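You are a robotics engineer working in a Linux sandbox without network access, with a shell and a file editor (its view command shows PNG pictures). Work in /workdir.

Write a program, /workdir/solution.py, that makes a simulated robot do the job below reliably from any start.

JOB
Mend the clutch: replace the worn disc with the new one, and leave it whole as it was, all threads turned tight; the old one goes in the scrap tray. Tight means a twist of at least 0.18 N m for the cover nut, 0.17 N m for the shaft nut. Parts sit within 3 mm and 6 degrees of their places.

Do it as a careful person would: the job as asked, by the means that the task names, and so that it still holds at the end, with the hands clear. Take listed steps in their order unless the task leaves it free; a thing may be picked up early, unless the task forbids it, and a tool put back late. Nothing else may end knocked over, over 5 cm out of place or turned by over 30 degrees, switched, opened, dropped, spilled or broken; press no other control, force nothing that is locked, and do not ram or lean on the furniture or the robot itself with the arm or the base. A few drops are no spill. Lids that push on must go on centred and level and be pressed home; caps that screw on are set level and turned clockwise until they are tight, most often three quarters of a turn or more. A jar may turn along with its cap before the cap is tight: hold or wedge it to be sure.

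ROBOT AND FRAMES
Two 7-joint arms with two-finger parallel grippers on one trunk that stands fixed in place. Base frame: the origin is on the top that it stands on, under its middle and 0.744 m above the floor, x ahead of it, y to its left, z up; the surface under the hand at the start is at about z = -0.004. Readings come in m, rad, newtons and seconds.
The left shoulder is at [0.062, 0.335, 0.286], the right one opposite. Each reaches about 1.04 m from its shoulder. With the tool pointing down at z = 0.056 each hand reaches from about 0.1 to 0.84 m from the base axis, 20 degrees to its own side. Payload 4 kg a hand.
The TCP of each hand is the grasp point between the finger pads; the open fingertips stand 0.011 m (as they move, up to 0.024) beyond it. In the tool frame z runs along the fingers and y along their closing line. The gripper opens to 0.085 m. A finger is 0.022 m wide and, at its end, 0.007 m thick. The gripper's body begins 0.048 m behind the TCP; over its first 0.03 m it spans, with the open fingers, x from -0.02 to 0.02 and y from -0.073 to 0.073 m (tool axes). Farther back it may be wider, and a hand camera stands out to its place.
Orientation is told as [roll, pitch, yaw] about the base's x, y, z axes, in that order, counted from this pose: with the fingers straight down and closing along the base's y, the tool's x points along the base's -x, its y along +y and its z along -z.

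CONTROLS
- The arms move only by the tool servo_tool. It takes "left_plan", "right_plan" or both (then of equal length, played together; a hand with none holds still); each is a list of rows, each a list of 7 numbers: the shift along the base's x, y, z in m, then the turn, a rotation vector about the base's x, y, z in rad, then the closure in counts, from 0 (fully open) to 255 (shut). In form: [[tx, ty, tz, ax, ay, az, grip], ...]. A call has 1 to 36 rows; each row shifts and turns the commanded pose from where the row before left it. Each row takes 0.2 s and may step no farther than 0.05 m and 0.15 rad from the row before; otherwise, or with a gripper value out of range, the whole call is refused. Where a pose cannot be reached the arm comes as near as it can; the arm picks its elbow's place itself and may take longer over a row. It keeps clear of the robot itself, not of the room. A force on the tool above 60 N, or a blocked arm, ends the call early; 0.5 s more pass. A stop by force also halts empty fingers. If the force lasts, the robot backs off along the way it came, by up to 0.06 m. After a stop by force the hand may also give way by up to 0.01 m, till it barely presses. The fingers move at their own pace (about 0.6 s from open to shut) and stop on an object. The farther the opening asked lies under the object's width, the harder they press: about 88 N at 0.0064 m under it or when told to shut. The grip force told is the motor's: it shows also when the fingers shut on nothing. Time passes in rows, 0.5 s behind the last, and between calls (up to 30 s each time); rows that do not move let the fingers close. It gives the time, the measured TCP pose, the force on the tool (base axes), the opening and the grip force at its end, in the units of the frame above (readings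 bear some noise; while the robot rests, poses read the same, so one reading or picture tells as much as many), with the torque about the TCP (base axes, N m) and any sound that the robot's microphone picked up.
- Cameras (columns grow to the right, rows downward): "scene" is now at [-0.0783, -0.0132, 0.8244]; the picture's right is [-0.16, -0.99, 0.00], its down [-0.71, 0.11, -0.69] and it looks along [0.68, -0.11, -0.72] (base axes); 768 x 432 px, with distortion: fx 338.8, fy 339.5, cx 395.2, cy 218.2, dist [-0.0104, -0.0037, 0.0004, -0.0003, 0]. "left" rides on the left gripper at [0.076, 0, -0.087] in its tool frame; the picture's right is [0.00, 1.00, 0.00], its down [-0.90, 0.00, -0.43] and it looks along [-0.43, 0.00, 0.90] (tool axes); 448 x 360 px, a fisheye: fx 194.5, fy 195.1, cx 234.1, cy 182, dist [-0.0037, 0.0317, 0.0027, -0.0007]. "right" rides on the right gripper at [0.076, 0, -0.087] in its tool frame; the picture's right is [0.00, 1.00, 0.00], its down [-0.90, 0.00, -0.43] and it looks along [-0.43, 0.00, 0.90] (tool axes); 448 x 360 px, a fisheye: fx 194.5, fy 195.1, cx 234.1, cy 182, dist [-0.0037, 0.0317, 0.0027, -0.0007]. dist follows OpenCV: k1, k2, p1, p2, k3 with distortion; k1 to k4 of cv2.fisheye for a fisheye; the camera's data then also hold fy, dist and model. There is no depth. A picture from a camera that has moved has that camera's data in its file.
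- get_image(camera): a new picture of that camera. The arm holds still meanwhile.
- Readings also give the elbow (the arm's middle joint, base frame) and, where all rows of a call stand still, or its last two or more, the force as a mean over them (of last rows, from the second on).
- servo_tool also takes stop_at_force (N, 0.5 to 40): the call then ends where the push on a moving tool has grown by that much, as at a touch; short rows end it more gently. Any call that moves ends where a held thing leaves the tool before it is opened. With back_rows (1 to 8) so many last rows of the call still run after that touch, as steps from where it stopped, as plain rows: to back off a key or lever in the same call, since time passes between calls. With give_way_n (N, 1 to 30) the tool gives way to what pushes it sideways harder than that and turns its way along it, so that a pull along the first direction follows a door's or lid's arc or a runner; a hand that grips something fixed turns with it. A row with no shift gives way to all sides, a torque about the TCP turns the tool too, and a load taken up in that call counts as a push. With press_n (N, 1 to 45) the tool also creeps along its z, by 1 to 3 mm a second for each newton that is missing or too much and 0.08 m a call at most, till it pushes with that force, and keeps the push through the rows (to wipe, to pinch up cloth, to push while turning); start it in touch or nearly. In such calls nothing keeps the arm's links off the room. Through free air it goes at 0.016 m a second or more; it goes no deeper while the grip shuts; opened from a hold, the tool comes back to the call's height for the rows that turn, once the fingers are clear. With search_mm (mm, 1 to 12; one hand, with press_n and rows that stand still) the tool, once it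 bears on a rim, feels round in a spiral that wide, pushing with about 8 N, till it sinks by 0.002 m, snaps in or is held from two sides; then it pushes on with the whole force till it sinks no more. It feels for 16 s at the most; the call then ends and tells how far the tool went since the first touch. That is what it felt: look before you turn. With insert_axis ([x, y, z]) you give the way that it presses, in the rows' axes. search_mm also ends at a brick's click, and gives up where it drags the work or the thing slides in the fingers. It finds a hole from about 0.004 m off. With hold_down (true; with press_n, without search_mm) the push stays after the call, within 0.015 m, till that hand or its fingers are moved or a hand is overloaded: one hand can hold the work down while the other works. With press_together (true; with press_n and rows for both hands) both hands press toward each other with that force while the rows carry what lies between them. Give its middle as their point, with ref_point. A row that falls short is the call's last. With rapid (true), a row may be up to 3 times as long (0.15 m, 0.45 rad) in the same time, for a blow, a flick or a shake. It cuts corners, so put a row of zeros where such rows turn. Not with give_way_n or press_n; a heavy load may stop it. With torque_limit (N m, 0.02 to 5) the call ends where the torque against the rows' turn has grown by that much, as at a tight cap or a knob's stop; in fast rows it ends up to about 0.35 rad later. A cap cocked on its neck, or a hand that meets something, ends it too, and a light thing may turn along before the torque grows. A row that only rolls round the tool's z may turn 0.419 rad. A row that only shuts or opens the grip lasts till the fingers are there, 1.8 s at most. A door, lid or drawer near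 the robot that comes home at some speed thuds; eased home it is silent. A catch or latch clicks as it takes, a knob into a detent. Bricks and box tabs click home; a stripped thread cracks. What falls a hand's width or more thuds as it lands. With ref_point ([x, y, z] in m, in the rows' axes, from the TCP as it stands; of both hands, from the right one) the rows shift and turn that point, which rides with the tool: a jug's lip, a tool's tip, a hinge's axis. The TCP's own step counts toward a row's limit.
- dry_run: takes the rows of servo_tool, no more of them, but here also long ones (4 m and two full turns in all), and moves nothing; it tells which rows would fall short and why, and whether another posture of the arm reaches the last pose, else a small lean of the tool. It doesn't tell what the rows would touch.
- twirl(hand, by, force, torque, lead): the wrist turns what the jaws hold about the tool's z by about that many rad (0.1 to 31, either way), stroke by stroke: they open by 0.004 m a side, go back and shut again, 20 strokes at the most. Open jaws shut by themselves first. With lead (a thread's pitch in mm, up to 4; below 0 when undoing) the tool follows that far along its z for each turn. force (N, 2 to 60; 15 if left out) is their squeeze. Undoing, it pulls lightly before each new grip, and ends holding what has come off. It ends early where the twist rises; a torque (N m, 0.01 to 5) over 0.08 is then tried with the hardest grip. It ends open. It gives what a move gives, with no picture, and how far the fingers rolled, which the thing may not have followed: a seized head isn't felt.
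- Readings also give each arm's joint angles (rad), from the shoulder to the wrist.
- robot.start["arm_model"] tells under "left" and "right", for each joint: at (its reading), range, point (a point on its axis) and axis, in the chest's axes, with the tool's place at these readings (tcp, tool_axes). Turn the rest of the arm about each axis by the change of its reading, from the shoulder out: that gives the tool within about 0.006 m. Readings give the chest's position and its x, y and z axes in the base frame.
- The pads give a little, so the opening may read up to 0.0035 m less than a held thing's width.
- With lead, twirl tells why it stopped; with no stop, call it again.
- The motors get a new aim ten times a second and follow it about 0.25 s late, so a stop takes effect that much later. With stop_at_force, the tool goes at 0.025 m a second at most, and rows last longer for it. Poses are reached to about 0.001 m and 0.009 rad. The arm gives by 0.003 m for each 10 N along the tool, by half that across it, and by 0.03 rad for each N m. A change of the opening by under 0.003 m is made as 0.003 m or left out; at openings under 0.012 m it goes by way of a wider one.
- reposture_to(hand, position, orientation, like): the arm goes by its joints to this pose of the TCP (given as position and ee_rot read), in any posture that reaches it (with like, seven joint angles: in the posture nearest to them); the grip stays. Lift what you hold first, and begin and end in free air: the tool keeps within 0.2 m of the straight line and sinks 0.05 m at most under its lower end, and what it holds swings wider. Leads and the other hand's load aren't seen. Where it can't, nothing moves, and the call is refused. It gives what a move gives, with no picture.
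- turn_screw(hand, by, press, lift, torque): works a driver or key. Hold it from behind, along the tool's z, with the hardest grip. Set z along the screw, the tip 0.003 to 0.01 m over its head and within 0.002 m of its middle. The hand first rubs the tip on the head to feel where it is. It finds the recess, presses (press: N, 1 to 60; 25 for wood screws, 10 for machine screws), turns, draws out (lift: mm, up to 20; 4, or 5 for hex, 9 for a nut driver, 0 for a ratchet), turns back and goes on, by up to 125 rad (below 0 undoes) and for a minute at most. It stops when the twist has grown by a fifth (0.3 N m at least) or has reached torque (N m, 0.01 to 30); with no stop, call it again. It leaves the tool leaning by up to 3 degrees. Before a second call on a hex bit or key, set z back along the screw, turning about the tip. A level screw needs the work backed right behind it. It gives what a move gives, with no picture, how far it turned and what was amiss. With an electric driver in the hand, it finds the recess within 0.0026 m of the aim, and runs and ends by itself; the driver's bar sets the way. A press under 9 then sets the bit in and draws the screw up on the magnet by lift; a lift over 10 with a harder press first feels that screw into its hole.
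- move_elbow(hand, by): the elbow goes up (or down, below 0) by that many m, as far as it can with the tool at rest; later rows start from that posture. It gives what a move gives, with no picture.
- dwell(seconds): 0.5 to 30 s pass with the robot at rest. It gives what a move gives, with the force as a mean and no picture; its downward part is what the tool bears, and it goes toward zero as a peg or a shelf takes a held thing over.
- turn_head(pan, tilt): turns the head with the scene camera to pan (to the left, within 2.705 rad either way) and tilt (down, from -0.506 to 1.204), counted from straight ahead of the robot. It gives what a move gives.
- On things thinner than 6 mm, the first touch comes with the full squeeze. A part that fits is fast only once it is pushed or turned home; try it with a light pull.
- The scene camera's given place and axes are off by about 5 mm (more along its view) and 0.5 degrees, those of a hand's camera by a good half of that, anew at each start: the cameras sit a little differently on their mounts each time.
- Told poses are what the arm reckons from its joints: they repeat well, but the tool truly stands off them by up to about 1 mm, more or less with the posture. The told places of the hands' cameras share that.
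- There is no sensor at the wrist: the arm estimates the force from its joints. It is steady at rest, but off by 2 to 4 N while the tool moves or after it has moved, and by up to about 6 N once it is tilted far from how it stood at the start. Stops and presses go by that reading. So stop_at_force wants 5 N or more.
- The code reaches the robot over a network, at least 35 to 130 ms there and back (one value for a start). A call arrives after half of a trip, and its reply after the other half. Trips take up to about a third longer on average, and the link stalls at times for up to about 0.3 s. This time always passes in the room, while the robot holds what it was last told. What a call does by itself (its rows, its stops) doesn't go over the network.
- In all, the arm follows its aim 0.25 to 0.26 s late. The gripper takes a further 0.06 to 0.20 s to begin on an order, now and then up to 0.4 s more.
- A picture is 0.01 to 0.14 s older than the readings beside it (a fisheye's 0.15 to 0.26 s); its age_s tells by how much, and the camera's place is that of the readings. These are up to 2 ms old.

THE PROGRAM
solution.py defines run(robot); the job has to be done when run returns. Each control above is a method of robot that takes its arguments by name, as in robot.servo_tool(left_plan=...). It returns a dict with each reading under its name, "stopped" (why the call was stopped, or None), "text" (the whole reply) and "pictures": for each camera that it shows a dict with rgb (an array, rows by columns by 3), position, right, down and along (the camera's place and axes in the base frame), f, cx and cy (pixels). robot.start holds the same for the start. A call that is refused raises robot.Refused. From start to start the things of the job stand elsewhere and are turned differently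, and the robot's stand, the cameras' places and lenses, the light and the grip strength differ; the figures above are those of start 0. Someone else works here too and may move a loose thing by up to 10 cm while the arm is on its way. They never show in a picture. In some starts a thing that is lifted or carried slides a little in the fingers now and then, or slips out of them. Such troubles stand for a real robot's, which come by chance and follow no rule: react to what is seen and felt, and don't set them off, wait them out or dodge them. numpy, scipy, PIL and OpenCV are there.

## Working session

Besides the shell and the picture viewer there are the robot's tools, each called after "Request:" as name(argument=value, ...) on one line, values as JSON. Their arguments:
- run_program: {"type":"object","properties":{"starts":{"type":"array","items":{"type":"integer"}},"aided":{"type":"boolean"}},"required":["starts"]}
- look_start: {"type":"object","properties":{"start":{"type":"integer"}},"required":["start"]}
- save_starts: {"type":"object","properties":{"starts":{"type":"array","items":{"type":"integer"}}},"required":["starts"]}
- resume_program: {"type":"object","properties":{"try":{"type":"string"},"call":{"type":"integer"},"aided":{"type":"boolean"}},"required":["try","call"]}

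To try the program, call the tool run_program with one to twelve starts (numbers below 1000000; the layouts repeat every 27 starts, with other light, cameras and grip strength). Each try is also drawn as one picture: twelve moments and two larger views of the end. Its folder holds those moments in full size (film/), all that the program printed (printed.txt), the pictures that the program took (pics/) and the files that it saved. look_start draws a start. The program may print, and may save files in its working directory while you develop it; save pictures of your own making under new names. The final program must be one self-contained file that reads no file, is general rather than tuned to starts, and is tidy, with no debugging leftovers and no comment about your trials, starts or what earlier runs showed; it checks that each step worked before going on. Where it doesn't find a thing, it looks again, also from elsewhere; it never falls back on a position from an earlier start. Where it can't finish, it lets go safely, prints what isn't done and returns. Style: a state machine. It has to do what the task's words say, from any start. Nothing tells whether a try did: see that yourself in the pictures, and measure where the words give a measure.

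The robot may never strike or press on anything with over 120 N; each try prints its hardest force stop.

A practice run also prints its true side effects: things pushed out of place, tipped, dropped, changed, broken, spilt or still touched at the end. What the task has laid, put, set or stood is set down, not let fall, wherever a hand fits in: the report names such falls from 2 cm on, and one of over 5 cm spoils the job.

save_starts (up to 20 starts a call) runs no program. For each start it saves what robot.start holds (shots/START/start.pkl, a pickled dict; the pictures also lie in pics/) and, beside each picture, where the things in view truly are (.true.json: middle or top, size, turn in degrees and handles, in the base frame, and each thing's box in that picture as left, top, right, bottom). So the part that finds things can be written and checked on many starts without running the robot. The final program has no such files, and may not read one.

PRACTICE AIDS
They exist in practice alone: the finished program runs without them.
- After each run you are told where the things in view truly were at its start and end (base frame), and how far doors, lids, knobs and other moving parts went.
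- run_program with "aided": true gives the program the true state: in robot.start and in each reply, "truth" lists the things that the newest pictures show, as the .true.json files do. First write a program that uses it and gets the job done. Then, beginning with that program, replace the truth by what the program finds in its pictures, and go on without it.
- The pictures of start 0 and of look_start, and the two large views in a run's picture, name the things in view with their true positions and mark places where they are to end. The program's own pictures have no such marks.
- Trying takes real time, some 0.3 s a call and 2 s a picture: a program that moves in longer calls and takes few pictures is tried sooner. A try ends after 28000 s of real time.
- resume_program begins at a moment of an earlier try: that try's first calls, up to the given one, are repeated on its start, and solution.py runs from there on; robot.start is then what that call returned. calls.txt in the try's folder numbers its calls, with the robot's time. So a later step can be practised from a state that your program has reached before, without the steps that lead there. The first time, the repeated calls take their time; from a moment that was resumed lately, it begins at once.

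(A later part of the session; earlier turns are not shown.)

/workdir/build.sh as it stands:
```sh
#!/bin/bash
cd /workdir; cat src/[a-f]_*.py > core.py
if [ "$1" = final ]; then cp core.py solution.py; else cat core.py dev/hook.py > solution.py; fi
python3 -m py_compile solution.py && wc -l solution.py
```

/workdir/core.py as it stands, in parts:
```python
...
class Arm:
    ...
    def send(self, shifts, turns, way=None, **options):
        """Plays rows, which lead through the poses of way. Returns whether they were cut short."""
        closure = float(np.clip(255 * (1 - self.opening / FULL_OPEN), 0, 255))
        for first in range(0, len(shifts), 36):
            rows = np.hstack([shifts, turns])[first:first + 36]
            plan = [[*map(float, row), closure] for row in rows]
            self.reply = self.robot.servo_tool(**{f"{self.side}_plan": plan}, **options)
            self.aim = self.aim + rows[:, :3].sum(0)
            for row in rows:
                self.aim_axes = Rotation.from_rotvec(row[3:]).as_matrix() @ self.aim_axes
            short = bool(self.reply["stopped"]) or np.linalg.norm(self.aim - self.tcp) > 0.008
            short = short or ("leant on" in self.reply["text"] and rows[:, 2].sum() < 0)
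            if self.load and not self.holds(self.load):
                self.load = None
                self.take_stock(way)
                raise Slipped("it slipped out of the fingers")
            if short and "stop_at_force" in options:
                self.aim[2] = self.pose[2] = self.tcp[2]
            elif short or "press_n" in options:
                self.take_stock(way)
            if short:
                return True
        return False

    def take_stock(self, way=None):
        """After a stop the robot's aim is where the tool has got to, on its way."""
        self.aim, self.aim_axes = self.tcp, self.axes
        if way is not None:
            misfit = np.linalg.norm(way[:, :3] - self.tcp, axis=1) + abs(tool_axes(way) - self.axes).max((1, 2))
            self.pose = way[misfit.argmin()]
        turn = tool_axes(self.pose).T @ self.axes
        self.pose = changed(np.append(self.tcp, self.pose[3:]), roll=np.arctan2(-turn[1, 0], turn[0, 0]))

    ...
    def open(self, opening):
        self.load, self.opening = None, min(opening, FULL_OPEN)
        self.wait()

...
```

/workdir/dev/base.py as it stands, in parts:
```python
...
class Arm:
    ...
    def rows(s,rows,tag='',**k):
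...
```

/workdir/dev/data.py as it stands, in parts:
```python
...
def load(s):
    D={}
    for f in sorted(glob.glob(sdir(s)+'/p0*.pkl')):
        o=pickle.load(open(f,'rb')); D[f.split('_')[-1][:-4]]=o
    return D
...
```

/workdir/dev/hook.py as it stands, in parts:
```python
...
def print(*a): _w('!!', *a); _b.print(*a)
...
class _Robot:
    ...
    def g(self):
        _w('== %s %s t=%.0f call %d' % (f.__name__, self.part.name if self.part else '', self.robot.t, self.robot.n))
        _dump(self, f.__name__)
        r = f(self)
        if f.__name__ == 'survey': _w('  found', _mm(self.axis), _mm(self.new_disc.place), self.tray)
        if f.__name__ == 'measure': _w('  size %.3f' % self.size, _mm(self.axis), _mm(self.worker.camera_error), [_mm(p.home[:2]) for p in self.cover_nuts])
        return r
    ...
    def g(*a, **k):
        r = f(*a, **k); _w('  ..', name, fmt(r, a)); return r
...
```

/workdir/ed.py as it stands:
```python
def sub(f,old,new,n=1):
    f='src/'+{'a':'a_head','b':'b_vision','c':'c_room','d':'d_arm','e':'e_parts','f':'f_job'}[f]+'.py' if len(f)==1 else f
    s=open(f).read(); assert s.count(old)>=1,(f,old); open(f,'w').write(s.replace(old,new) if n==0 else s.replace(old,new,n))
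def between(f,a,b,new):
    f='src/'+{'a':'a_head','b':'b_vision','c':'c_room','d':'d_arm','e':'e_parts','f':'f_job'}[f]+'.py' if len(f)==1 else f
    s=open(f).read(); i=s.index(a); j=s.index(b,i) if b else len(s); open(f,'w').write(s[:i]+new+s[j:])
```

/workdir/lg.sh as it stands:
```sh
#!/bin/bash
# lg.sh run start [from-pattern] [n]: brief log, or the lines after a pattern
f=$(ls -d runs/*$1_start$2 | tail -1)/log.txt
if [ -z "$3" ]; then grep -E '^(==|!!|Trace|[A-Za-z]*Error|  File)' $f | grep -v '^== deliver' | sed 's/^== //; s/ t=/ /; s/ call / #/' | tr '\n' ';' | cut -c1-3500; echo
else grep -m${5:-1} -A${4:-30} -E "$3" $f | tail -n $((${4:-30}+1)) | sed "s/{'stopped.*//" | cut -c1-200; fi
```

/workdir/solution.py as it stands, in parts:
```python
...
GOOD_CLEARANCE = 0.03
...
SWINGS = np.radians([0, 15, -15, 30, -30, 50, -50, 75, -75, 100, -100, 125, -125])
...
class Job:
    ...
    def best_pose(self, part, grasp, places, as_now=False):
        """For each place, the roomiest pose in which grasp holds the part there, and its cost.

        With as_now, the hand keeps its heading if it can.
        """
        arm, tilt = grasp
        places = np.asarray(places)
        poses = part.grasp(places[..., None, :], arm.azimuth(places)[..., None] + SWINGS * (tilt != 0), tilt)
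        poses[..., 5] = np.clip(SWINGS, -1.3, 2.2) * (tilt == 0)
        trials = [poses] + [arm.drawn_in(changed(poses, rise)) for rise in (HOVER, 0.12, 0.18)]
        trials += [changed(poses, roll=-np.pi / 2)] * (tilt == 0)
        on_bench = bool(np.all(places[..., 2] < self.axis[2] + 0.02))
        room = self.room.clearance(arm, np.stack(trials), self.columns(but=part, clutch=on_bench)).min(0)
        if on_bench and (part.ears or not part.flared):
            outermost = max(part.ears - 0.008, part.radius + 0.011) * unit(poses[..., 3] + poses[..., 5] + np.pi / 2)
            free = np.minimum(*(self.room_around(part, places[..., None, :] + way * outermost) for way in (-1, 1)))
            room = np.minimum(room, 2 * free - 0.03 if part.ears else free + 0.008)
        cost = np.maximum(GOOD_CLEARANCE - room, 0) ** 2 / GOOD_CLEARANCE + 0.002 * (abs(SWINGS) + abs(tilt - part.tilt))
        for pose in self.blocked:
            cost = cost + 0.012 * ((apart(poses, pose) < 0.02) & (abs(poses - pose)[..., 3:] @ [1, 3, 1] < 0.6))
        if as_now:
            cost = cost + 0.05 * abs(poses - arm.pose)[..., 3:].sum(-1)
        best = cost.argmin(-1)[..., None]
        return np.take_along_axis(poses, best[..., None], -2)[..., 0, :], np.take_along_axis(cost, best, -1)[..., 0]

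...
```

Request:
run_program(starts=[81,82,83,84,86,88,91,93,94,96,97,106])

```text
start 81: the program ran to its end; ended at 1570 s after 859 calls; force stops 0; side effects: none; picture: runs/031_start81/film.png
truly, at the start (base frame, m): new disc middle [0.768, -0.04, 0.006], turned -172.0 degrees; clutch cover middle [0.646, -0.316, 0.064], turned 88.0 degrees; belt pulley middle [0.646, -0.316, 0.106], turned 88.0 degrees; cover nut middle [0.643, -0.39, 0.057], turned -117.0 degrees; cover nut middle [0.649, -0.242, 0.057], turned -55.0 degrees; shaft nut middle [0.646, -0.316, 0.123], turned 55.0 degrees; leaflet middle [0.43, -0.377, 0.135], turned 88.0 degrees; leaflet middle [0.519, 0.059, 0.135], turned -92.0 degrees; tension nut middle [0.26, -0.372, 0.013], turned -92.0 degrees; tension nut middle [0.262, -0.316, 0.013], turned -92.0 degrees; tension nut middle [0.265, -0.259, 0.013], turned -92.0 degrees; felt washer middle [0.282, 0.136, 0.015], turned -92.0 degrees; beehive spring middle [0.203, -0.37, 0.015], turned -92.0 degrees; beehive spring middle [0.206, -0.313, 0.015], turned -92.0 degrees; felt washer middle [0.284, 0.194, 0.015], turned -92.0 degrees; spring board middle [0.206, -0.313, 0.001], turned -92.0 degrees
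truly, at the end (base frame, m): clutch cover middle [0.646, -0.316, 0.064], turned 88.0 degrees; belt pulley middle [0.646, -0.316, 0.106], turned 87.0 degrees; cover nut middle [0.643, -0.39, 0.057], turned -16.0 degrees; cover nut middle [0.649, -0.242, 0.057], turned -21.0 degrees; shaft nut middle [0.646, -0.316, 0.122], turned -61.0 degrees; worn disc middle [0.768, 0.144, 0.01], turned 135.0 degrees; leaflet middle [0.365, -0.815, 0.135], turned -92.0 degrees; leaflet middle [0.396, 0.985, 0.135], turned -92.0 degrees; waistband patch middle [0.206, -0.669, 0.014], turned -92.0 degrees; trims board middle [0.141, -0.876, 0.015], turned -92.0 degrees
The new disc is in, the nuts are tight and the worn disc lies in the scrap tray.

start 82: the program ran to its end; ended at 1516 s after 802 calls; force stops 0; side effects: none; picture: runs/031_start82/film.png
truly, at the start (base frame, m): clutch cover middle [0.703, -0.328, 0.06], turned 95.0 degrees; belt pulley middle [0.703, -0.328, 0.103], turned 95.0 degrees; cover nut middle [0.71, -0.402, 0.053], turned 95.0 degrees; cover nut middle [0.696, -0.254, 0.055], turned -33.0 degrees; shaft nut middle [0.703, -0.328, 0.12], turned 95.0 degrees; leaflet middle [0.497, -0.418, 0.131], turned 95.0 degrees; leaflet middle [0.527, 0.027, 0.131], turned -85.0 degrees; tension nut middle [0.336, -0.442, 0.009], turned -85.0 degrees; tension nut middle [0.33, -0.379, 0.009], turned -85.0 degrees; tension nut middle [0.324, -0.316, 0.009], turned -85.0 degrees; beehive spring middle [0.273, -0.448, 0.01], turned -85.0 degrees; beehive spring middle [0.267, -0.385, 0.01], turned -85.0 degrees; spring board middle [0.267, -0.385, -0.003], turned -85.0 degrees; beehive spring middle [0.261, -0.322, 0.01], turned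 -85.0 degrees; felt washer middle [0.287, 0.065, 0.012], turned -85.0 degrees; felt washer middle [0.281, 0.129, 0.012], turned -85.0 degrees
truly, at the end (base frame, m): clutch cover middle [0.704, -0.328, 0.06], turned 95.0 degrees; belt pulley middle [0.704, -0.328, 0.103], turned 95.0 degrees; cover nut middle [0.71, -0.402, 0.053], turned 100.0 degrees; cover nut middle [0.696, -0.254, 0.053], turned 22.0 degrees; shaft nut middle [0.703, -0.328, 0.12], turned -97.0 degrees; worn disc middle [0.831, -0.08, 0.006], turned 113.0 degrees; scrap tray top [0.827, -0.071, -0.004], turned 144.0 degrees; leaflet middle [0.28, 0.927, 0.131], turned -85.0 degrees; leaflet middle [0.492, -0.861, 0.131], turned -85.0 degrees; waistband patch middle [0.315, -0.731, 0.013], turned -85.0 degrees; pocket sample middle [0.214, -0.741, 0.013], turned -85.0 degrees; zip sample middle [0.253, -0.659, 0.014], turned -85.0 degrees; trims board middle [0.279, -0.952, 0.01], turned -85.0 degrees; sample rest middle [0.254, -0.678, 0.001], turned -85.0 degrees
The new disc is in, the nuts are tight and the worn disc lies in the scrap tray.

start 83: the program ran to its end; ended at 1788 s after 1017 calls; force stops 0; side effects: none; picture: runs/031_start83/film.png
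truly, at the start (base frame, m): new disc middle [0.969, 0.155, 0.004], turned -82.0 degrees; clutch cover middle [0.658, -0.284, 0.062], turned 85.0 degrees; belt pulley middle [0.658, -0.284, 0.105], turned 85.0 degrees; cover nut middle [0.651, -0.359, 0.056], turned 143.0 degrees; cover nut middle [0.664, -0.209, 0.056], turned -32.0 degrees; shaft nut middle [0.658, -0.284, 0.122], turned -128.0 degrees; leaflet middle [0.547, 0.096, 0.123], turned -95.0 degrees; leaflet middle [0.456, -0.336, 0.123], turned 82.0 degrees; tension nut middle [0.278, -0.268, 0.009], turned -95.0 degrees; tension nut middle [0.273, -0.328, 0.009], turned -95.0 degrees; tension nut middle [0.283, -0.208, 0.009], turned -95.0 degrees; felt washer middle [0.318, 0.177, 0.013], turned -95.0 degrees; beehive spring middle [0.218, -0.263, 0.01], turned -95.0 degrees; beehive spring middle [0.213, -0.323, 0.01], turned -95.0 degrees; beehive spring middle [0.223, -0.203, 0.01], turned -95.0 degrees; felt washer middle [0.323, 0.24, 0.013], turned -95.0 degrees
truly, at the end (base frame, m): new disc middle [0.658, -0.284, 0.038], turned -161.0 degrees; clutch cover middle [0.658, -0.285, 0.062], turned 86.0 degrees; belt pulley middle [0.658, -0.285, 0.105], turned 85.0 degrees; cover nut middle [0.651, -0.359, 0.055], turned -123.0 degrees; cover nut middle [0.664, -0.209, 0.055], turned -54.0 degrees; shaft nut middle [0.658, -0.284, 0.122], turned -15.0 degrees; worn disc middle [0.782, 0.069, 0.008], turned 124.0 degrees; scrap tray top [0.781, 0.068, -0.003], turned 36.0 degrees; leaflet middle [0.355, -0.771, 0.123], turned -95.0 degrees; leaflet middle [0.464, 1.026, 0.123], turned -95.0 degrees; trims board middle [0.129, -0.823, 0.013], turned -95.0 degrees
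take_off shaft nut: it slipped out of the fingers
pick_up spring: the fingers did not find it
pick_up spacer: it slipped out of the fingers
The new disc is in, the nuts are tight and the worn disc lies in the scrap tray.

start 84: the program ran to its end; ended at 1614 s after 900 calls; force stops 0; side effects: none; picture: runs/031_start84/film.png
truly, at the start (base frame, m): clutch cover middle [0.676, -0.276, 0.063], turned 85.0 degrees; belt pulley middle [0.676, -0.276, 0.107], turned 85.0 degrees; cover nut middle [0.669, -0.351, 0.056], turned 85.0 degrees; cover nut middle [0.682, -0.201, 0.056], turned 85.0 degrees; shaft nut middle [0.676, -0.276, 0.125], turned -84.0 degrees; leaflet middle [0.457, -0.327, 0.133], turned 85.0 degrees; leaflet middle [0.566, 0.105, 0.133], turned -95.0 degrees; felt washer middle [0.336, 0.188, 0.014], turned -95.0 degrees; tension disc middle [0.274, 0.193, 0.013], turned -95.0 degrees; tension nut middle [0.288, -0.316, 0.01], turned -95.0 degrees; tension nut middle [0.293, -0.258, 0.01], turned -95.0 degrees; eyelet bar middle [0.337, -0.006, 0.004], turned -95.0 degrees; felt washer middle [0.341, 0.249, 0.014], turned -95.0 degrees; tension nut middle [0.298, -0.201, 0.01], turned -95.0 degrees; tension disc middle [0.279, 0.255, 0.013], turned -95.0 degrees; tension disc middle [0.212, 0.198, 0.013], turned -95.0 degrees
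truly, at the end (base frame, m): new disc middle [0.675, -0.276, 0.038], turned -9.0 degrees; clutch cover middle [0.676, -0.276, 0.063], turned 85.0 degrees; belt pulley middle [0.676, -0.276, 0.106], turned 84.0 degrees; cover nut middle [0.669, -0.351, 0.056], turned 49.0 degrees; cover nut middle [0.682, -0.201, 0.056], turned 33.0 degrees; shaft nut middle [0.676, -0.276, 0.123], turned 174.0 degrees; worn disc middle [0.792, -0.084, 0.008], turned 114.0 degrees; scrap tray top [0.789, -0.08, -0.002], turned 134.0 degrees; leaflet middle [0.372, -0.762, 0.133], turned -95.0 degrees; trims board middle [0.146, -0.813, 0.012], turned -95.0 degrees
park spacer: it slipped out of the fingers
The new disc is in, the nuts are tight and the worn disc lies in the scrap tray.

start 86: the program ran to its end; ended at 1829 s after 993 calls; force stops 0; side effects: none; picture: runs/031_start86/film.png
truly, at the start (base frame, m): clutch cover middle [0.677, -0.226, 0.061], turned 92.0 degrees; belt pulley middle [0.677, -0.226, 0.105], turned 92.0 degrees; cover nut middle [0.679, -0.303, 0.055], turned -143.0 degrees; cover nut middle [0.675, -0.149, 0.055], turned -162.0 degrees; shaft nut middle [0.677, -0.226, 0.122], turned 92.0 degrees; scrap tray top [0.902, -0.092, -0.006], turned 125.0 degrees; leaflet middle [0.465, -0.302, 0.129], turned 92.0 degrees; leaflet middle [0.525, 0.14, 0.129], turned -88.0 degrees; tension nut middle [0.295, -0.252, 0.006], turned -88.0 degrees; tension nut middle [0.293, -0.195, 0.006], turned -88.0 degrees; tension nut middle [0.296, -0.309, 0.006], turned -88.0 degrees; beehive spring middle [0.237, -0.254, 0.006], turned -88.0 degrees; beehive spring middle [0.236, -0.196, 0.006], turned -88.0 degrees; eyelet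 bar middle [0.31, 0.003, 0.0], turned -88.0 degrees; beehive spring middle [0.239, -0.311, 0.006], turned -88.0 degrees; spring board middle [0.237, -0.254, -0.006], turned -88.0 degrees
truly, at the end (base frame, m): new disc middle [0.677, -0.226, 0.035], turned -126.0 degrees; clutch cover middle [0.677, -0.226, 0.061], turned 92.0 degrees; belt pulley middle [0.676, -0.226, 0.105], turned 91.0 degrees; cover nut middle [0.679, -0.303, 0.053], turned 68.0 degrees; cover nut middle [0.675, -0.149, 0.053], turned 70.0 degrees; shaft nut middle [0.677, -0.226, 0.122], turned 142.0 degrees; worn disc middle [0.904, -0.097, 0.005], turned 68.0 degrees; scrap tray top [0.903, -0.091, -0.006], turned 125.0 degrees; leaflet middle [0.431, -0.743, 0.129], turned -88.0 degrees; leaflet middle [0.383, 0.616, 0.129], turned 92.0 degrees; leaflet middle [0.338, 1.055, 0.129], turned -88.0 degrees; trims board middle [0.212, -0.82, 0.009], turned -88.0 degrees
The new disc is in, the nuts are tight and the worn disc lies in the scrap tray.

start 88: the program ran to its end; ended at 2042 s after 1337 calls; force stops 0; side effects: none; picture: runs/031_start88/film.png
truly, at the start (base frame, m): new disc middle [0.059, -0.202, 0.009], turned 127.0 degrees; clutch cover middle [0.303, 0.179, 0.071], turned -96.0 degrees; belt pulley middle [0.303, 0.179, 0.117], turned -96.0 degrees; cover nut middle [0.311, 0.259, 0.065], turned -84.0 degrees; cover nut middle [0.295, 0.1, 0.064], turned -96.0 degrees; shaft nut middle [0.303, 0.179, 0.135], turned -96.0 degrees; scrap tray top [0.201, -0.021, 0.002], turned -80.0 degrees; leaflet middle [0.406, -0.203, 0.137], turned 84.0 degrees; leaflet middle [0.522, 0.227, 0.137], turned -96.0 degrees; scrap tray middle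 [0.201, -0.021, 0.009], turned -80.0 degrees; square mast middle [0.351, 0.657, 0.114], turned -96.0 degrees; leaflet middle [0.614, 0.66, 0.137], turned 84.0 degrees; eyelet bar middle [0.637, -0.096, 0.008], turned 84.0 degrees
truly, at the end (base frame, m): clutch cover middle [0.303, 0.179, 0.071], turned -96.0 degrees; belt pulley middle [0.302, 0.179, 0.117], turned -96.0 degrees; cover nut middle [0.311, 0.259, 0.064], turned -127.0 degrees; cover nut middle [0.295, 0.1, 0.064], turned -125.0 degrees; shaft nut middle [0.303, 0.179, 0.135], turned 128.0 degrees; worn disc middle [0.203, -0.02, 0.013], turned 124.0 degrees; scrap tray top [0.201, -0.021, 0.002], turned -80.0 degrees; square mast middle [0.351, 0.657, 0.114], turned -96.0 degrees; overlock cone middle [0.246, 0.708, 0.049], turned -96.0 degrees; overlock cone middle [0.156, 0.717, 0.049], turned -96.0 degrees; leaflet middle [0.484, -0.694, 0.137], turned -96.0 degrees; cone adapter middle [0.168, 0.836, 0.02], turned -96.0 degrees; overlock cone middle [0.237, 0.618, 0.049], turned -96.0 degrees; thread guide arm middle [0.245, 0.919, 0.009], turned -96.0 degrees; thread stand base middle [0.377, 0.905, 0.042], turned -96.0 degrees; overlock cone middle [0.147, 0.627, 0.049], turned -96.0 degrees
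take_off cover: it slipped out of the fingers
The new disc is in, the nuts are tight and the worn disc lies in the scrap tray.

start 91: the program ran to its end; ended at 1735 s after 956 calls; force stops 0; side effects: none; picture: runs/031_start91/film.png
truly, at the start (base frame, m): new disc middle [0.922, -0.156, 0.007], turned 69.0 degrees; clutch cover middle [0.692, -0.326, 0.065], turned 95.0 degrees; belt pulley middle [0.692, -0.326, 0.107], turned 95.0 degrees; cover nut middle [0.698, -0.399, 0.059], turned -120.0 degrees; cover nut middle [0.685, -0.252, 0.058], turned 95.0 degrees; shaft nut middle [0.692, -0.326, 0.125], turned -19.0 degrees; scrap tray top [0.779, 0.233, 0.002], turned 95.0 degrees; leaflet middle [0.519, 0.031, 0.135], turned -85.0 degrees; leaflet middle [0.485, -0.414, 0.135], turned 95.0 degrees; tension nut middle [0.307, -0.316, 0.015], turned -85.0 degrees; tension nut middle [0.312, -0.373, 0.015], turned -85.0 degrees; tension nut middle [0.317, -0.431, 0.015], turned -85.0 degrees; beehive spring middle [0.25, -0.321, 0.015], turned -85.0 degrees; beehive spring middle [0.255, -0.378, 0.015], turned -85.0 degrees; spring board middle [0.255, -0.378, 0.002], turned -85.0 degrees; beehive spring middle [0.26, -0.436, 0.015], turned -85.0 degrees
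truly, at the end (base frame, m): new disc middle [0.692, -0.325, 0.041], turned 83.0 degrees; clutch cover middle [0.691, -0.326, 0.065], turned 95.0 degrees; spacer collar middle [0.692, -0.326, 0.093], turned 95.0 degrees; belt pulley middle [0.692, -0.325, 0.107], turned 94.0 degrees; cover nut middle [0.698, -0.399, 0.058], turned 6.0 degrees; cover nut middle [0.685, -0.252, 0.058], turned -113.0 degrees; shaft nut middle [0.692, -0.326, 0.123], turned 125.0 degrees; worn disc middle [0.78, 0.233, 0.012], turned 119.0 degrees; scrap tray top [0.779, 0.233, 0.002], turned 95.0 degrees; leaflet middle [0.28, 0.934, 0.135], turned -85.0 degrees; leaflet middle [0.476, -0.856, 0.135], turned -85.0 degrees; waistband patch middle [0.293, -0.727, 0.016], turned -85.0 degrees; pocket sample middle [0.205, -0.734, 0.016], turned -85.0 degrees; trims board middle [0.262, -0.945, 0.016], turned -85.0 degrees; zip sample middle [0.238, -0.652, 0.018], turned -85.0 degrees; sample rest middle [0.24, -0.671, 0.006], turned -85.0 degrees
pick_up new disc: it is not where it was
The new disc is in, the nuts are tight and the worn disc lies in the scrap tray.

start 93: the program ran to its end; ended at 1954 s after 1012 calls; force stops 0; side effects: none; picture: runs/031_start93/film.png
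truly, at the start (base frame, m): clutch cover middle [0.676, -0.249, 0.06], turned 87.0 degrees; belt pulley middle [0.676, -0.249, 0.103], turned 87.0 degrees; cover nut middle [0.672, -0.323, 0.053], turned 87.0 degrees; cover nut middle [0.681, -0.175, 0.053], turned 87.0 degrees; shaft nut middle [0.676, -0.249, 0.12], turned 7.0 degrees; scrap tray top [0.811, -0.012, -0.004], turned 173.0 degrees; leaflet middle [0.557, 0.129, 0.125], turned -93.0 degrees; felt washer middle [0.324, 0.207, 0.012], turned -93.0 degrees; felt washer middle [0.328, 0.268, 0.012], turned -93.0 degrees; eyelet bar middle [0.331, 0.013, 0.002], turned -93.0 degrees; tension disc middle [0.263, 0.211, 0.012], turned -93.0 degrees; tension disc middle [0.267, 0.272, 0.012], turned -93.0 degrees; felt washer middle [0.331, 0.329, 0.012], turned -93.0 degrees; leaflet middle [0.459, -0.306, 0.125], turned 87.0 degrees; disc board middle [0.267, 0.272, 0.003], turned -93.0 degrees; tension disc middle [0.202, 0.215, 0.012], turned -93.0 degrees
truly, at the end (base frame, m): new disc middle [0.677, -0.248, 0.036], turned -118.0 degrees; clutch cover middle [0.676, -0.248, 0.06], turned 87.0 degrees; belt pulley middle [0.676, -0.248, 0.103], turned 87.0 degrees; cover nut middle [0.672, -0.323, 0.053], turned -117.0 degrees; cover nut middle [0.681, -0.175, 0.053], turned 179.0 degrees; shaft nut middle [0.676, -0.249, 0.119], turned 59.0 degrees; worn disc middle [0.81, -0.009, 0.006], turned 117.0 degrees; scrap tray top [0.811, -0.012, -0.004], turned 173.0 degrees; leaflet middle [0.384, -0.742, 0.125], turned -93.0 degrees; trims board middle [0.16, -0.799, 0.012], turned -93.0 degrees; leaflet middle [0.459, 0.616, 0.125], turned 87.0 degrees
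The new disc is in, the nuts are tight and the worn disc lies in the scrap tray.

start 94: the program ran to its end; ended at 1896 s after 1021 calls; force stops 0; side effects: none; picture: runs/031_start94/film.png
truly, at the start (base frame, m): new disc middle [0.843, 0.236, 0.004], turned -122.0 degrees; clutch cover middle [0.653, -0.276, 0.062], turned 88.0 degrees; belt pulley middle [0.653, -0.276, 0.105], turned 88.0 degrees; cover nut middle [0.65, -0.352, 0.055], turned 88.0 degrees; cover nut middle [0.657, -0.201, 0.055], turned 88.0 degrees; shaft nut middle [0.653, -0.276, 0.122], turned 88.0 degrees; leaflet middle [0.437, -0.337, 0.132], turned 88.0 degrees; leaflet middle [0.528, 0.099, 0.132], turned -92.0 degrees; tension nut middle [0.27, -0.334, 0.01], turned -92.0 degrees; tension nut middle [0.273, -0.275, 0.01], turned -92.0 degrees; tension nut middle [0.275, -0.215, 0.01], turned -92.0 degrees; beehive spring middle [0.21, -0.332, 0.011], turned -92.0 degrees; felt washer middle [0.295, 0.172, 0.013], turned -92.0 degrees; beehive spring middle [0.213, -0.272, 0.011], turned -92.0 degrees
truly, at the end (base frame, m): new disc middle [0.654, -0.276, 0.037], turned -158.0 degrees; clutch cover middle [0.654, -0.277, 0.062], turned 87.0 degrees; belt pulley middle [0.653, -0.277, 0.105], turned 84.0 degrees; cover nut middle [0.65, -0.352, 0.055], turned -118.0 degrees; cover nut middle [0.657, -0.201, 0.055], turned -39.0 degrees; shaft nut middle [0.653, -0.276, 0.122], turned 174.0 degrees; worn disc middle [0.786, -0.099, 0.008], turned 100.0 degrees; scrap tray top [0.786, -0.099, -0.002], turned 174.0 degrees; leaflet middle [0.37, -0.775, 0.132], turned -92.0 degrees; leaflet middle [0.408, 1.025, 0.132], turned -92.0 degrees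; leaflet middle [0.422, 0.584, 0.132], turned 88.0 degrees; trims board middle [0.146, -0.835, 0.011], turned -92.0 degrees
pick_up cover: the fingers did not find it
The new disc is in, the nuts are tight and the worn disc lies in the scrap tray.

start 96: the program ran to its end; ended at 1745 s after 945 calls; force stops 0; side effects: none; picture: runs/031_start96/film.png
truly, at the start (base frame, m): clutch cover middle [0.666, -0.281, 0.071], turned 84.0 degrees; belt pulley middle [0.666, -0.281, 0.117], turned 84.0 degrees; cover nut middle [0.658, -0.361, 0.064], turned 84.0 degrees; cover nut middle [0.673, -0.202, 0.064], turned -45.0 degrees; shaft nut middle [0.666, -0.281, 0.136], turned 156.0 degrees; scrap tray top [0.879, -0.062, 0.003], turned 20.0 degrees; leaflet middle [0.446, -0.33, 0.133], turned 84.0 degrees; tension nut middle [0.282, -0.258, 0.014], turned -96.0 degrees; tension nut middle [0.276, -0.314, 0.014], turned -96.0 degrees; tension nut middle [0.287, -0.203, 0.014], turned -96.0 degrees; beehive spring middle [0.226, -0.253, 0.015], turned -96.0 degrees; beehive spring middle [0.221, -0.309, 0.015], turned -96.0 degrees; beehive spring middle [0.232, -0.197, 0.015], turned -96.0 degrees; spring board middle [0.226, -0.253, 0.003], turned -96.0 degrees; leaflet middle [0.561, 0.101, 0.133], turned -96.0 degrees; seat bush middle [0.171, -0.247, 0.011], turned -96.0 degrees
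truly, at the end (base frame, m): new disc middle [0.666, -0.281, 0.045], turned -163.0 degrees; clutch cover middle [0.666, -0.281, 0.071], turned 85.0 degrees; belt pulley middle [0.665, -0.281, 0.117], turned 84.0 degrees; cover nut middle [0.658, -0.361, 0.064], turned 179.0 degrees; cover nut middle [0.673, -0.202, 0.064], turned 73.0 degrees; shaft nut middle [0.666, -0.281, 0.135], turned -106.0 degrees; worn disc middle [0.88, -0.06, 0.014], turned 97.0 degrees; scrap tray top [0.879, -0.062, 0.003], turned 20.0 degrees; leaflet middle [0.355, -0.763, 0.133], turned -96.0 degrees; trims board middle [0.129, -0.811, 0.017], turned -96.0 degrees
park new disc: the left arm could not go on
recover new disc: the left arm could not go on
The new disc is in, the nuts are tight and the worn disc lies in the scrap tray.

start 97: the program ran to its end; ended at 1763 s after 952 calls; force stops 0; side effects: none; picture: runs/031_start97/film.png
truly, at the start (base frame, m): new disc middle [0.767, -0.021, 0.01], turned 85.0 degrees; clutch cover middle [0.672, -0.243, 0.071], turned 87.0 degrees; belt pulley middle [0.672, -0.243, 0.116], turned 87.0 degrees; cover nut middle [0.668, -0.322, 0.064], turned -109.0 degrees; cover nut middle [0.676, -0.165, 0.064], turned 87.0 degrees; shaft nut middle [0.672, -0.243, 0.134], turned 87.0 degrees; leaflet middle [0.549, 0.133, 0.134], turned -93.0 degrees; leaflet middle [0.385, -0.74, 0.134], turned -93.0 degrees; eyelet bar middle [0.324, 0.014, 0.009], turned -93.0 degrees; felt washer middle [0.313, 0.212, 0.018], turned -93.0 degrees; waistband patch middle [0.224, -0.59, 0.019], turned -93.0 degrees; felt washer middle [0.316, 0.27, 0.018], turned -93.0 degrees; tension disc middle [0.254, 0.215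, 0.018], turned -93.0 degrees; pocket sample middle [0.132, -0.585, 0.018], turned -93.0 degrees; zip sample middle [0.178, -0.504, 0.021], turned -93.0 degrees; sample rest middle [0.177, -0.524, 0.008], turned -93.0 degrees
truly, at the end (base frame, m): clutch cover middle [0.672, -0.244, 0.071], turned 87.0 degrees; belt pulley middle [0.671, -0.244, 0.116], turned 102.0 degrees; cover nut middle [0.668, -0.322, 0.064], turned 43.0 degrees; cover nut middle [0.676, -0.165, 0.064], turned 36.0 degrees; shaft nut middle [0.672, -0.243, 0.134], turned 163.0 degrees; worn disc middle [0.85, 0.132, 0.014], turned 124.0 degrees; scrap tray top [0.852, 0.132, 0.003], turned 87.0 degrees; leaflet middle [0.385, -0.74, 0.134], turned -93.0 degrees; leaflet middle [0.446, 0.619, 0.134], turned 87.0 degrees; trims board middle [0.161, -0.798, 0.017], turned -93.0 degrees; leaflet middle [0.436, 1.06, 0.134], turned -93.0 degrees
park worn disc: it slipped out of the fingers
The new disc is in, the nuts are tight and the worn disc lies in the scrap tray.

start 106: the program ran to its end; ended at 1848 s after 1024 calls; force stops 0; side effects: none; picture: runs/031_start106/film.png
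truly, at the start (base frame, m): new disc middle [0.197, -0.173, 0.011], turned -34.0 degrees; clutch cover middle [0.262, 0.259, 0.072], turned -84.0 degrees; belt pulley middle [0.262, 0.259, 0.117], turned -84.0 degrees; cover nut middle [0.255, 0.338, 0.065], turned -84.0 degrees; cover nut middle [0.27, 0.181, 0.065], turned -84.0 degrees; shaft nut middle [0.262, 0.259, 0.137], turned 83.0 degrees; scrap tray top [0.175, 0.076, 0.004], turned -161.0 degrees; leaflet middle [0.44, -0.095, 0.136], turned 96.0 degrees; leaflet middle [0.468, 0.35, 0.136], turned -84.0 degrees; scrap tray middle [0.175, 0.076, 0.011], turned -161.0 degrees; eyelet bar middle [0.645, 0.057, 0.01], turned 96.0 degrees; square mast middle [0.215, 0.737, 0.115], turned -84.0 degrees; leaflet middle [0.472, 0.793, 0.136], turned 96.0 degrees; felt washer middle [0.683, -0.134, 0.019], turned 96.0 degrees
truly, at the end (base frame, m): new disc middle [0.262, 0.26, 0.046], turned 111.0 degrees; clutch cover middle [0.263, 0.259, 0.072], turned -84.0 degrees; belt pulley middle [0.262, 0.26, 0.117], turned -84.0 degrees; cover nut middle [0.255, 0.338, 0.065], turned -38.0 degrees; cover nut middle [0.27, 0.181, 0.065], turned 151.0 degrees; shaft nut middle [0.262, 0.259, 0.135], turned -47.0 degrees; worn disc middle [0.177, 0.076, 0.015], turned -81.0 degrees; scrap tray top [0.175, 0.076, 0.004], turned -161.0 degrees; square mast middle [0.215, 0.737, 0.115], turned -84.0 degrees; leaflet middle [0.472, 0.793, 0.136], turned 96.0 degrees; mast block middle [0.215, 0.737, 0.014], turned -84.0 degrees; overlock cone middle [0.101, 0.766, 0.046], turned -84.0 degrees; overlock cone middle [0.11, 0.676, 0.046], turned -84.0 degrees
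The new disc is in, the nuts are tight and the worn disc lies in the scrap tray.
```

```bash
cd /workdir; cat > tw2.py <<'EOF'
import sys,re,glob
import numpy as np
for d in sorted(glob.glob('runs/%s_*'%sys.argv[1])):
    s=open(d+'/log.txt').read(); r=[]
    for b in s.split('== ')[1:]:
        if b.startswith('tighten'):
            t=[float(x) for x in re.findall(r'stroke (\S+)',b)]; g=[int(x) for x in re.findall(r' g(\d+)',b)]
            r.append('n%d %.2f(min %.2f) g%d p%s'%(len(t),np.mean(t[-5:]),min(t[-5:]),max(g),re.findall(r'feel_height \[(\S+)\]',b)[-1]))
    print(d[9:],' | '.join(r))
EOF
python3 tw2.py 031; ./lg.sh 031 96 '== park new disc' 32 | cut -c1-150
```

```text
start106 n22 0.39(min 0.18) g95 p0.7 | n19 0.36(min 0.25) g48 p0.9 | n17 0.70(min 0.60) g77 p0.5
start81 n19 0.55(min 0.39) g62 p0.5 | n17 0.64(min 0.40) g63 p0.4 | n13 0.38(min 0.31) g40 p0.6
start82 n17 0.52(min 0.24) g73 p0.7 | n14 0.40(min 0.36) g38 p0.6 | n11 0.47(min 0.46) g37 p0.3
start83 n17 0.50(min 0.28) g65 p0.4 | n20 0.43(min 0.33) g65 p0.4 | n19 0.47(min 0.40) g65 p0.3
start84 n17 0.43(min 0.27) g84 p0.6 | n18 0.54(min 0.42) g84 p0.4 | n12 0.36(min 0.24) g46 p0.7
start86 n24 0.34(min 0.22) g54 p0.7 | n24 0.36(min 0.29) g54 p0.5 | n19 0.40(min 0.19) g42 p0.5
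start88 n51 0.40(min 0.35) g31 p0.7 | n27 0.41(min 0.31) g37 p0.4 | n19 0.56(min 0.50) g30 p0.7
start91 n18 0.47(min 0.41) g32 p0.5 | n19 0.48(min 0.44) g32 p0.6 | n18 0.47(min 0.39) g32 p0.6
start93 n24 0.54(min 0.31) g79 p0.4 | n24 0.34(min 0.24) g79 p0.5 | n23 0.59(min 0.45) g79 p0.6
start94 n19 0.40(min 0.35) g44 p0.6 | n24 0.53(min 0.47) g55 p0.4 | n18 0.40(min 0.36) g43 p0.7
start96 n24 0.39(min 0.19) g66 p0.6 | n15 0.37(min 0.29) g43 p0.5 | n19 0.49(min 0.31) g65 p0.6
start97 n13 0.41(min 0.33) g28 p0.3 | n18 0.40(min 0.36) g28 p0.4 | n13 0.59(min 0.44) g29 p0.5
== park new disc t=771 call 408
#409 l z59.4 > [940.9 156.0 123.9] F-1,-0,1 Tz-0.02 w31.7 g65
!! park new disc: the left arm could not go on
== recover new disc t=774 call 409
#410 l [-3.8 0.8 30.0] > [934.9 157.6 142.6] F-1,-0,-3 Tz-0.08 w31.7 g64
!! recover new disc: the left arm could not go on
== recover new disc t=776 call 410
#411 l [-1.1 0.2 30.0] > [933.2 158.5 173.1] F-1,-0,-3 Tz-0.01 w31.7 g64
#412 l z-0.3 > [933.1 156.9 172.0] F-0,0,-3 Tz-0.03 w31.7 g65
== retake new disc t=778 call 412
  .. parking_spot ('new disc', '[780.0 60.0]')
== park new disc t=778 call 412
#413 l [-156.8 -88.5 0.3] r-1.04 > [777.0 69.0 173.2] F1,2,-3 Tz-0.09 w31.7 g65
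#414 l z-86.3 > [776.7 69.3 85.9] F1,1,-4 Tz-0.22 w31.7 g64
#415 l z-26.7 > [776.9 68.5 59.1] F2,1,-3 Tz-0.17 w31.7 g65
#416 l z-40.0 stop_a=6> [777.7 68.4 31.6] F-2,4,-0 Tz-0.17 w31.7 g64 stopped in row 8: TOUCH
#417 l > [777.0 68.4 31.7] F-0,2,-2 Tz-0.15 w46.0 g0
#418 l z30.0 > [777.1 69.5 61.5] F1,2,-1 Tz-0.11 w46.0 g0
#419 l > [777.2 69.2 61.4] F2,2,-0 Tz-0.15 w46.0 g0
== pick_up new disc t=788 call 419
  .. route (0.002, 'right', 0.47, None)
#420 l move_elbow> [777.2 69.1 61.5] F2,1,-1 Tz-0.27 w46.0 g0
#421 l [-50.0 7.4 358.5] > [727.5 75.8 419.2] F0,2,-0 Tz-0.12 w46.0 g0
#422 l [-448.6 742.4 0.4] r2.39 > [278.7 817.8 420.6] F1,-1,-1 Tz-0.05 w46.0 g0
#423 r > [278.8 -818.9 419.6] F-0,1,1 Tz0.06 w85.3 g0
#424 r [409.0 834.9 0.3] r2.18 > [687.8 16.4 419.7] F0,1,-0 Tz0.16 w85.3 g0
#425 r [89.2 37.3 -332.9] > [777.2 53.0 86.8] F0,1,-2 Tz0.06 w85.3 g0
#426 r > [777.0 53.2 86.8] F0,1,-1 Tz0.06 w85.3 g0
#427 pic 30 right
  .. match_rings [782.7 64.1 -2.0] 1.11
  .. inspect [779.8 60.2 -2.0] edge 0.45
#428 r > [777.1 53.2 86.8] F0,1,-1 Tz0.05 w41.1 g0
#429 r [-1.0 0.2 -29.0] > [777.0 54.1 60.1] F1,-0,1 Tz0.23 w41.1 g0
```

```bash
cd /workdir && cat > tx.py <<'EOF'
import pickle,sys,numpy as np
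s,rec=pickle.load(open('runs/%s/rec.pkl'%sys.argv[1],'rb')); h=sys.argv[2]
for i in map(int,sys.argv[3:]):
    n,k,o=rec[i-1]
    if n=='get_image': continue
    print(i,np.round(np.sum(k.get(h+'_plan',[[0]*7]),0)[:6],3).tolist(),[l[:230] for l in o['text'].split('\n') if not l.startswith(('left_','right_','chest','head','time')) and 'allow a turn' not in l][:3], o[h+'_position'], o[h+'_ee_rot'], o[h+'_joint angles'])
EOF
python3 tx.py 031_start96 left 399 400 403 404 405 407 408 409 410 411 412 413 419 420
```

```text
399 [0.094, -0.019, -0.333, -0.001, 0.0, -0.0] [] [0.9298, 0.1569, 0.0873] [-0.002, 0.609, 2.938] [0.236, 1.274, 0.197, 0.513, -0.246, 0.756, 0.093]
400 [0.0, 0.0, 0.0, 0.0, 0.0, 0.0] [] [0.9299, 0.1572, 0.0872] [-0.002, 0.609, 2.938] [0.236, 1.276, 0.197, 0.513, -0.246, 0.756, 0.093]
403 [0.008, -0.0, -0.029, -0.0, -0.0, 0.002] [] [0.9377, 0.1575, 0.054] [-0.002, 0.606, 2.937] [0.227, 1.354, 0.199, 0.435, -0.246, 0.757, 0.086]
404 [0.0, 0.0, -0.026, 0.0, 0.0, 0.0] [] [0.9389, 0.1569, 0.0319] [-0.002, 0.609, 2.938] [0.227, 1.386, 0.195, 0.436, -0.246, 0.721, 0.087]
405 [0.0, 0.0, 0.0, 0.0, 0.0, 0.0] [] [0.9387, 0.1568, 0.0316] [-0.002, 0.609, 2.938] [0.227, 1.386, 0.194, 0.436, -0.246, 0.721, 0.087]
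408 [0.0, -0.0, 0.022, -0.001, -0.001, 0.001] [] [0.9377, 0.1572, 0.0527] [-0.002, 0.604, 2.937] [0.227, 1.356, 0.195, 0.433, -0.243, 0.757, 0.084]
409 [0.0, -0.0, 0.059, -0.001, -0.001, 0.001] [] [0.9409, 0.156, 0.1239] [-0.002, 0.623, 2.938] [0.223, 1.286, 0.201, 0.375, -0.232, 0.866, 0.07]
410 [-0.004, 0.001, 0.03, 0.002, 0.013, -0.0] [] [0.9349, 0.1576, 0.1426] [0.002, 0.598, 2.941] [0.218, 1.278, 0.201, 0.319, -0.229, 0.953, 0.059]
411 [-0.001, 0.0, 0.03, -0.001, -0.012, 0.001] [] [0.9332, 0.1585, 0.1731] [0.0, 0.609, 2.939] [0.218, 1.241, 0.202, 0.314, -0.223, 0.984, 0.056]
412 [0.0, -0.0, -0.0, -0.0, -0.0, 0.0] [] [0.9331, 0.1569, 0.172] [-0.002, 0.609, 2.939] [0.22, 1.243, 0.204, 0.312, -0.222, 0.984, 0.052]
413 [-0.157, -0.089, 0.0, -0.0, -0.0, -1.038] [] [0.777, 0.069, 0.1732] [0.004, 0.611, 1.904] [0.052, 1.049, -0.267, 0.775, -0.351, 1.059, 1.216]
419 [-0.0, -0.0, 0.0, 0.001, 0.001, -0.001] [] [0.7772, 0.0692, 0.0614] [-0.003, 0.614, 1.903] [0.028, 1.176, -0.311, 0.883, -0.353, 0.846, 1.33]
420 [0, 0, 0, 0, 0, 0] ['left hand out of reach, approached as far as the arm can: row 1'] [0.7772, 0.0691, 0.0615] [-0.003, 0.614, 1.903] [0.087, 1.159, -0.14, 0.887, -0.548, 0.883, 1.421]
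```

```bash
cd /workdir && python3 - <<'EOF'
exec(open('ed.py').read())
between('d','''            short = bool(self.reply["stopped"]) or''','''            if self.load and not''','''            leaning = "leant on" in self.reply["text"] and rows[:, 2].sum() < 0
            short = bool(self.reply["stopped"]) or leaning or not self.arrives()
''')
sub('d','''    def take_stock(''','''    def arrives(self):
        """Whether the tool gets to its aim. A stretched arm is given time to stop swinging."""
        if np.linalg.norm(self.aim - self.tcp) > 0.008:
            self.reply = self.robot.dwell(seconds=1.5)
        return np.linalg.norm(self.aim - self.tcp) <= 0.008

    def take_stock(''')
EOF
./build.sh; awk 'length>116 {print FILENAME": "FNR": "length}' src/*.py; cat dev/exp4.py; ./lg.sh 031 94 '== pick_up cover t' 16 | cut -c1-120;  ./lg.sh 031 83 '== pick_up spring' 14 | cut -c1-120
```

```text
1697 solution.py
src/b_vision.py: 177: 120
src/b_vision.py: 218: 118
src/b_vision.py: 223: 120
src/d_arm.py: 108: 119
src/e_parts.py: 20: 118
src/f_job.py: 305: 117
src/f_job.py: 310: 119
src/f_job.py: 379: 118
src/f_job.py: 380: 117
src/f_job.py: 696: 117
src/f_job.py: 699: 121
src/f_job.py: 757: 120
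src/f_job.py: 776: 120

_rng = np.random.default_rng(int(_time.time() * 1000) % 2**31); _I = {'left': None, 'count': {}}
_th = Job.take_hold
def _take_hold(self, part, arm, tilt):
    _th(self, part, arm, tilt); key = (id(part), self.agenda[0][1]); n = _I['count'][key] = _I['count'].get(key, 0) + 1
    p = _P.get(part.name, _P['*']) * (n <= 2) * (self.failures < 4)
    _I['left'] = int(_rng.integers(1, 16)) if _rng.random() < p else None; _I['z'] = arm.tcp[2]
Job.take_hold = _take_hold
def _inject(name, k):
    J = _J[0]
    if name != 'servo_tool' or _I['left'] is None or not J.arm.load: return
    key = J.arm.side + '_plan'
    if key not in k: return
    P = np.array(k[key]); z = J.arm.tcp[2] + np.cumsum(P[:, 2])
    if 'stop_at_force' in k and P[0, 2] < 0: _I['left'] = None; return
    for i in range(len(P)):
        if np.linalg.norm(P[i, :3]) > .002 and z[i] > _I['z'] + .02: _I['left'] -= .5 if 'stop_at_force' in k else 1
        if _I['left'] <= 0:
            P = np.vstack([P[:i + 3], np.zeros((3, 7))])[:i + 3]; P[i:, 6] = 255 * (1 - (J.part.width + .007) / FULL_OPEN); k[key] = P.tolist(); _I['left'] = None
            _w('  DROP', J.part.name, _mm(J.arm.tcp + P[:i + 1, :3].sum(0))); return
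== pick_up cover t=910 call 482
  .. route (0.0, 'right', 0.0, None)
#483 r > [646.4 -276.6 167.7] F-1,1,4 Tz-0.03 w85.2 g0
#484 r z24.7 > [646.0 -276.6 193.4] F-1,2,4 Tz0.07 w85.2 g0
#485 r [101.1 -161.4 -0.0] r-0.25 > [747.3 -437.7 193.0] F-2,3,2 Tz0.12 w85.2 g0
#486 r [12.5 -1.9 -85.3] > [759.6 -439.8 107.5] F-2,1,2 Tz0.21 w85.2 g0
#487 r > [759.6 -439.8 107.3] F-2,1,2 Tz0.21 w85.2 g0
#488 pic 36 right
  .. match_rings [759.7 -437.8 -7.2] 1.13
  .. inspect [759.5 -439.6 -7.2] edge 0.42
#489 r > [759.6 -439.7 107.2] F-2,1,2 Tz0.21 w57.2 g0
#490 r z-33.4 r-0.06 > [759.4 -440.1 73.5] F-3,0,2 Tz0.13 w57.2 g0
#491 r z-21.4 stop_a=7.0> [759.2 -439.8 52.2] F-3,1,2 Tz0.26 w57.2 g0
#492 r > [759.5 -440.0 52.9] F-3,1,2 Tz0.19 w57.2 g0
#493 r z0.4 r-1.57 > [760.0 -440.0 53.2] F-1,1,2 Tz0.00 w57.2 g0
#494 r > [760.0 -440.0 53.1] F-1,1,3 Tz0.00 w33.2 g0
#495 r > [760.0 -439.9 53.0] F-1,1,3 Tz0.00 w33.2 g0
== pick_up spring t=804 call 457
  .. route (0.0, 'right', 0.47, None)
#458 r > [650.7 -284.4 176.0] F-1,0,-0 Tz-0.06 w85.3 g0
#459 r [221.9 102.3 -0.5] r0.10 > [872.5 -181.6 174.4] F-0,-0,-0 Tz-0.01 w85.3 g0
#460 r z-97.5 > [873.4 -182.0 80.0] F-2,0,-0 Tz-0.09 w85.3 g0
#461 r > [872.7 -181.9 78.0] F-1,-1,-0 Tz0.11 w85.3 g0
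#462 pic 36 right
  .. match_rings [878.3 -180.4 -6.0] 1.19
  .. inspect [879.7 -180.2 -6.0] edge 0.50
#463 r > [872.7 -181.9 78.0] F-1,0,0 Tz-0.04 w40.3 g0
#464 r [-0.8 0.2 -29.3] > [872.0 -182.0 49.6] F-0,1,0 Tz-0.15 w40.3 g0
#465 r z-27.1 stop_a=7.0> [871.9 -181.3 21.6] F-0,-0,1 Tz-0.04 w40.3 g0
#466 r > [871.9 -181.3 21.5] F-0,0,1 Tz-0.04 w16.5 g0
#467 r > [871.9 -181.3 21.5] F-0,-0,1 Tz-0.04 w16.5 g0
!! pick_up spring: the fingers did not find it
```

```bash
cd /workdir && python3 - <<'EOF'
exec(open('ed.py').read())
sub('f','''        cost = np.maximum(GOOD_CLEARANCE - room, 0) ** 2 / GOOD_CLEARANCE + 0.002 * (abs(SWINGS) + abs(tilt - part.tilt))
''','''        cost = np.maximum(GOOD_CLEARANCE - room, 0) ** 2 / GOOD_CLEARANCE
        cost = cost + 0.002 * (abs(SWINGS) + abs(tilt - part.tilt))
''')
EOF
./build.sh; cat dev/exp4.py >> solution.py; echo "_P={'*':.3,'cover':.15,'pulley':.2,'worn disc':.15,'new disc':.15}" >> solution.py; python3 -m py_compile solution.py; cat drops.py
```

```text
1698 solution.py
import re,sys,glob
for f in sorted(sum([glob.glob(f'runs/{a}*/log.txt') for a in sys.argv[1:]],[])):
    L=open(f).read().split('\n'); print(f, re.findall(r'size \S+ (\[.*?\])','\n'.join(L))[-1:])
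    for i,l in enumerate(L):
        if 'slipped out' not in l: continue
        pos=re.findall(r'> \[(.*?)\]',L[i-1]); T=''; fails=[]; end='?'; views=0
        for m in L[i+1:]:
            t=re.search(r'T(\[.*?\]) y\S+ (t\S+)',m)
            if 'seen_in_hand' in m: end='OK'; break
            if 'give_up' in m: end='LOST'; break
            if t and views<3: T=t[1]+t[2]
            if ' pic ' in m: views+=1
            if m.startswith('!!'): fails.append(m.split(': ')[1][:22])
        T=T or ''.join(re.findall(r'T(\[.*?\]) y\S+ (t\S+)',L[i-1])[0]) if 'T[' in L[i-1] or T else ''
        print(' ',L[i-1].split()[0],l[3:].split(':')[0],'' if 'DROP' in L[i-2] else 'REAL',[int(float(x)) for x in pos[0].split()],'->',T,end,'v%d'%views,fails or '')
```

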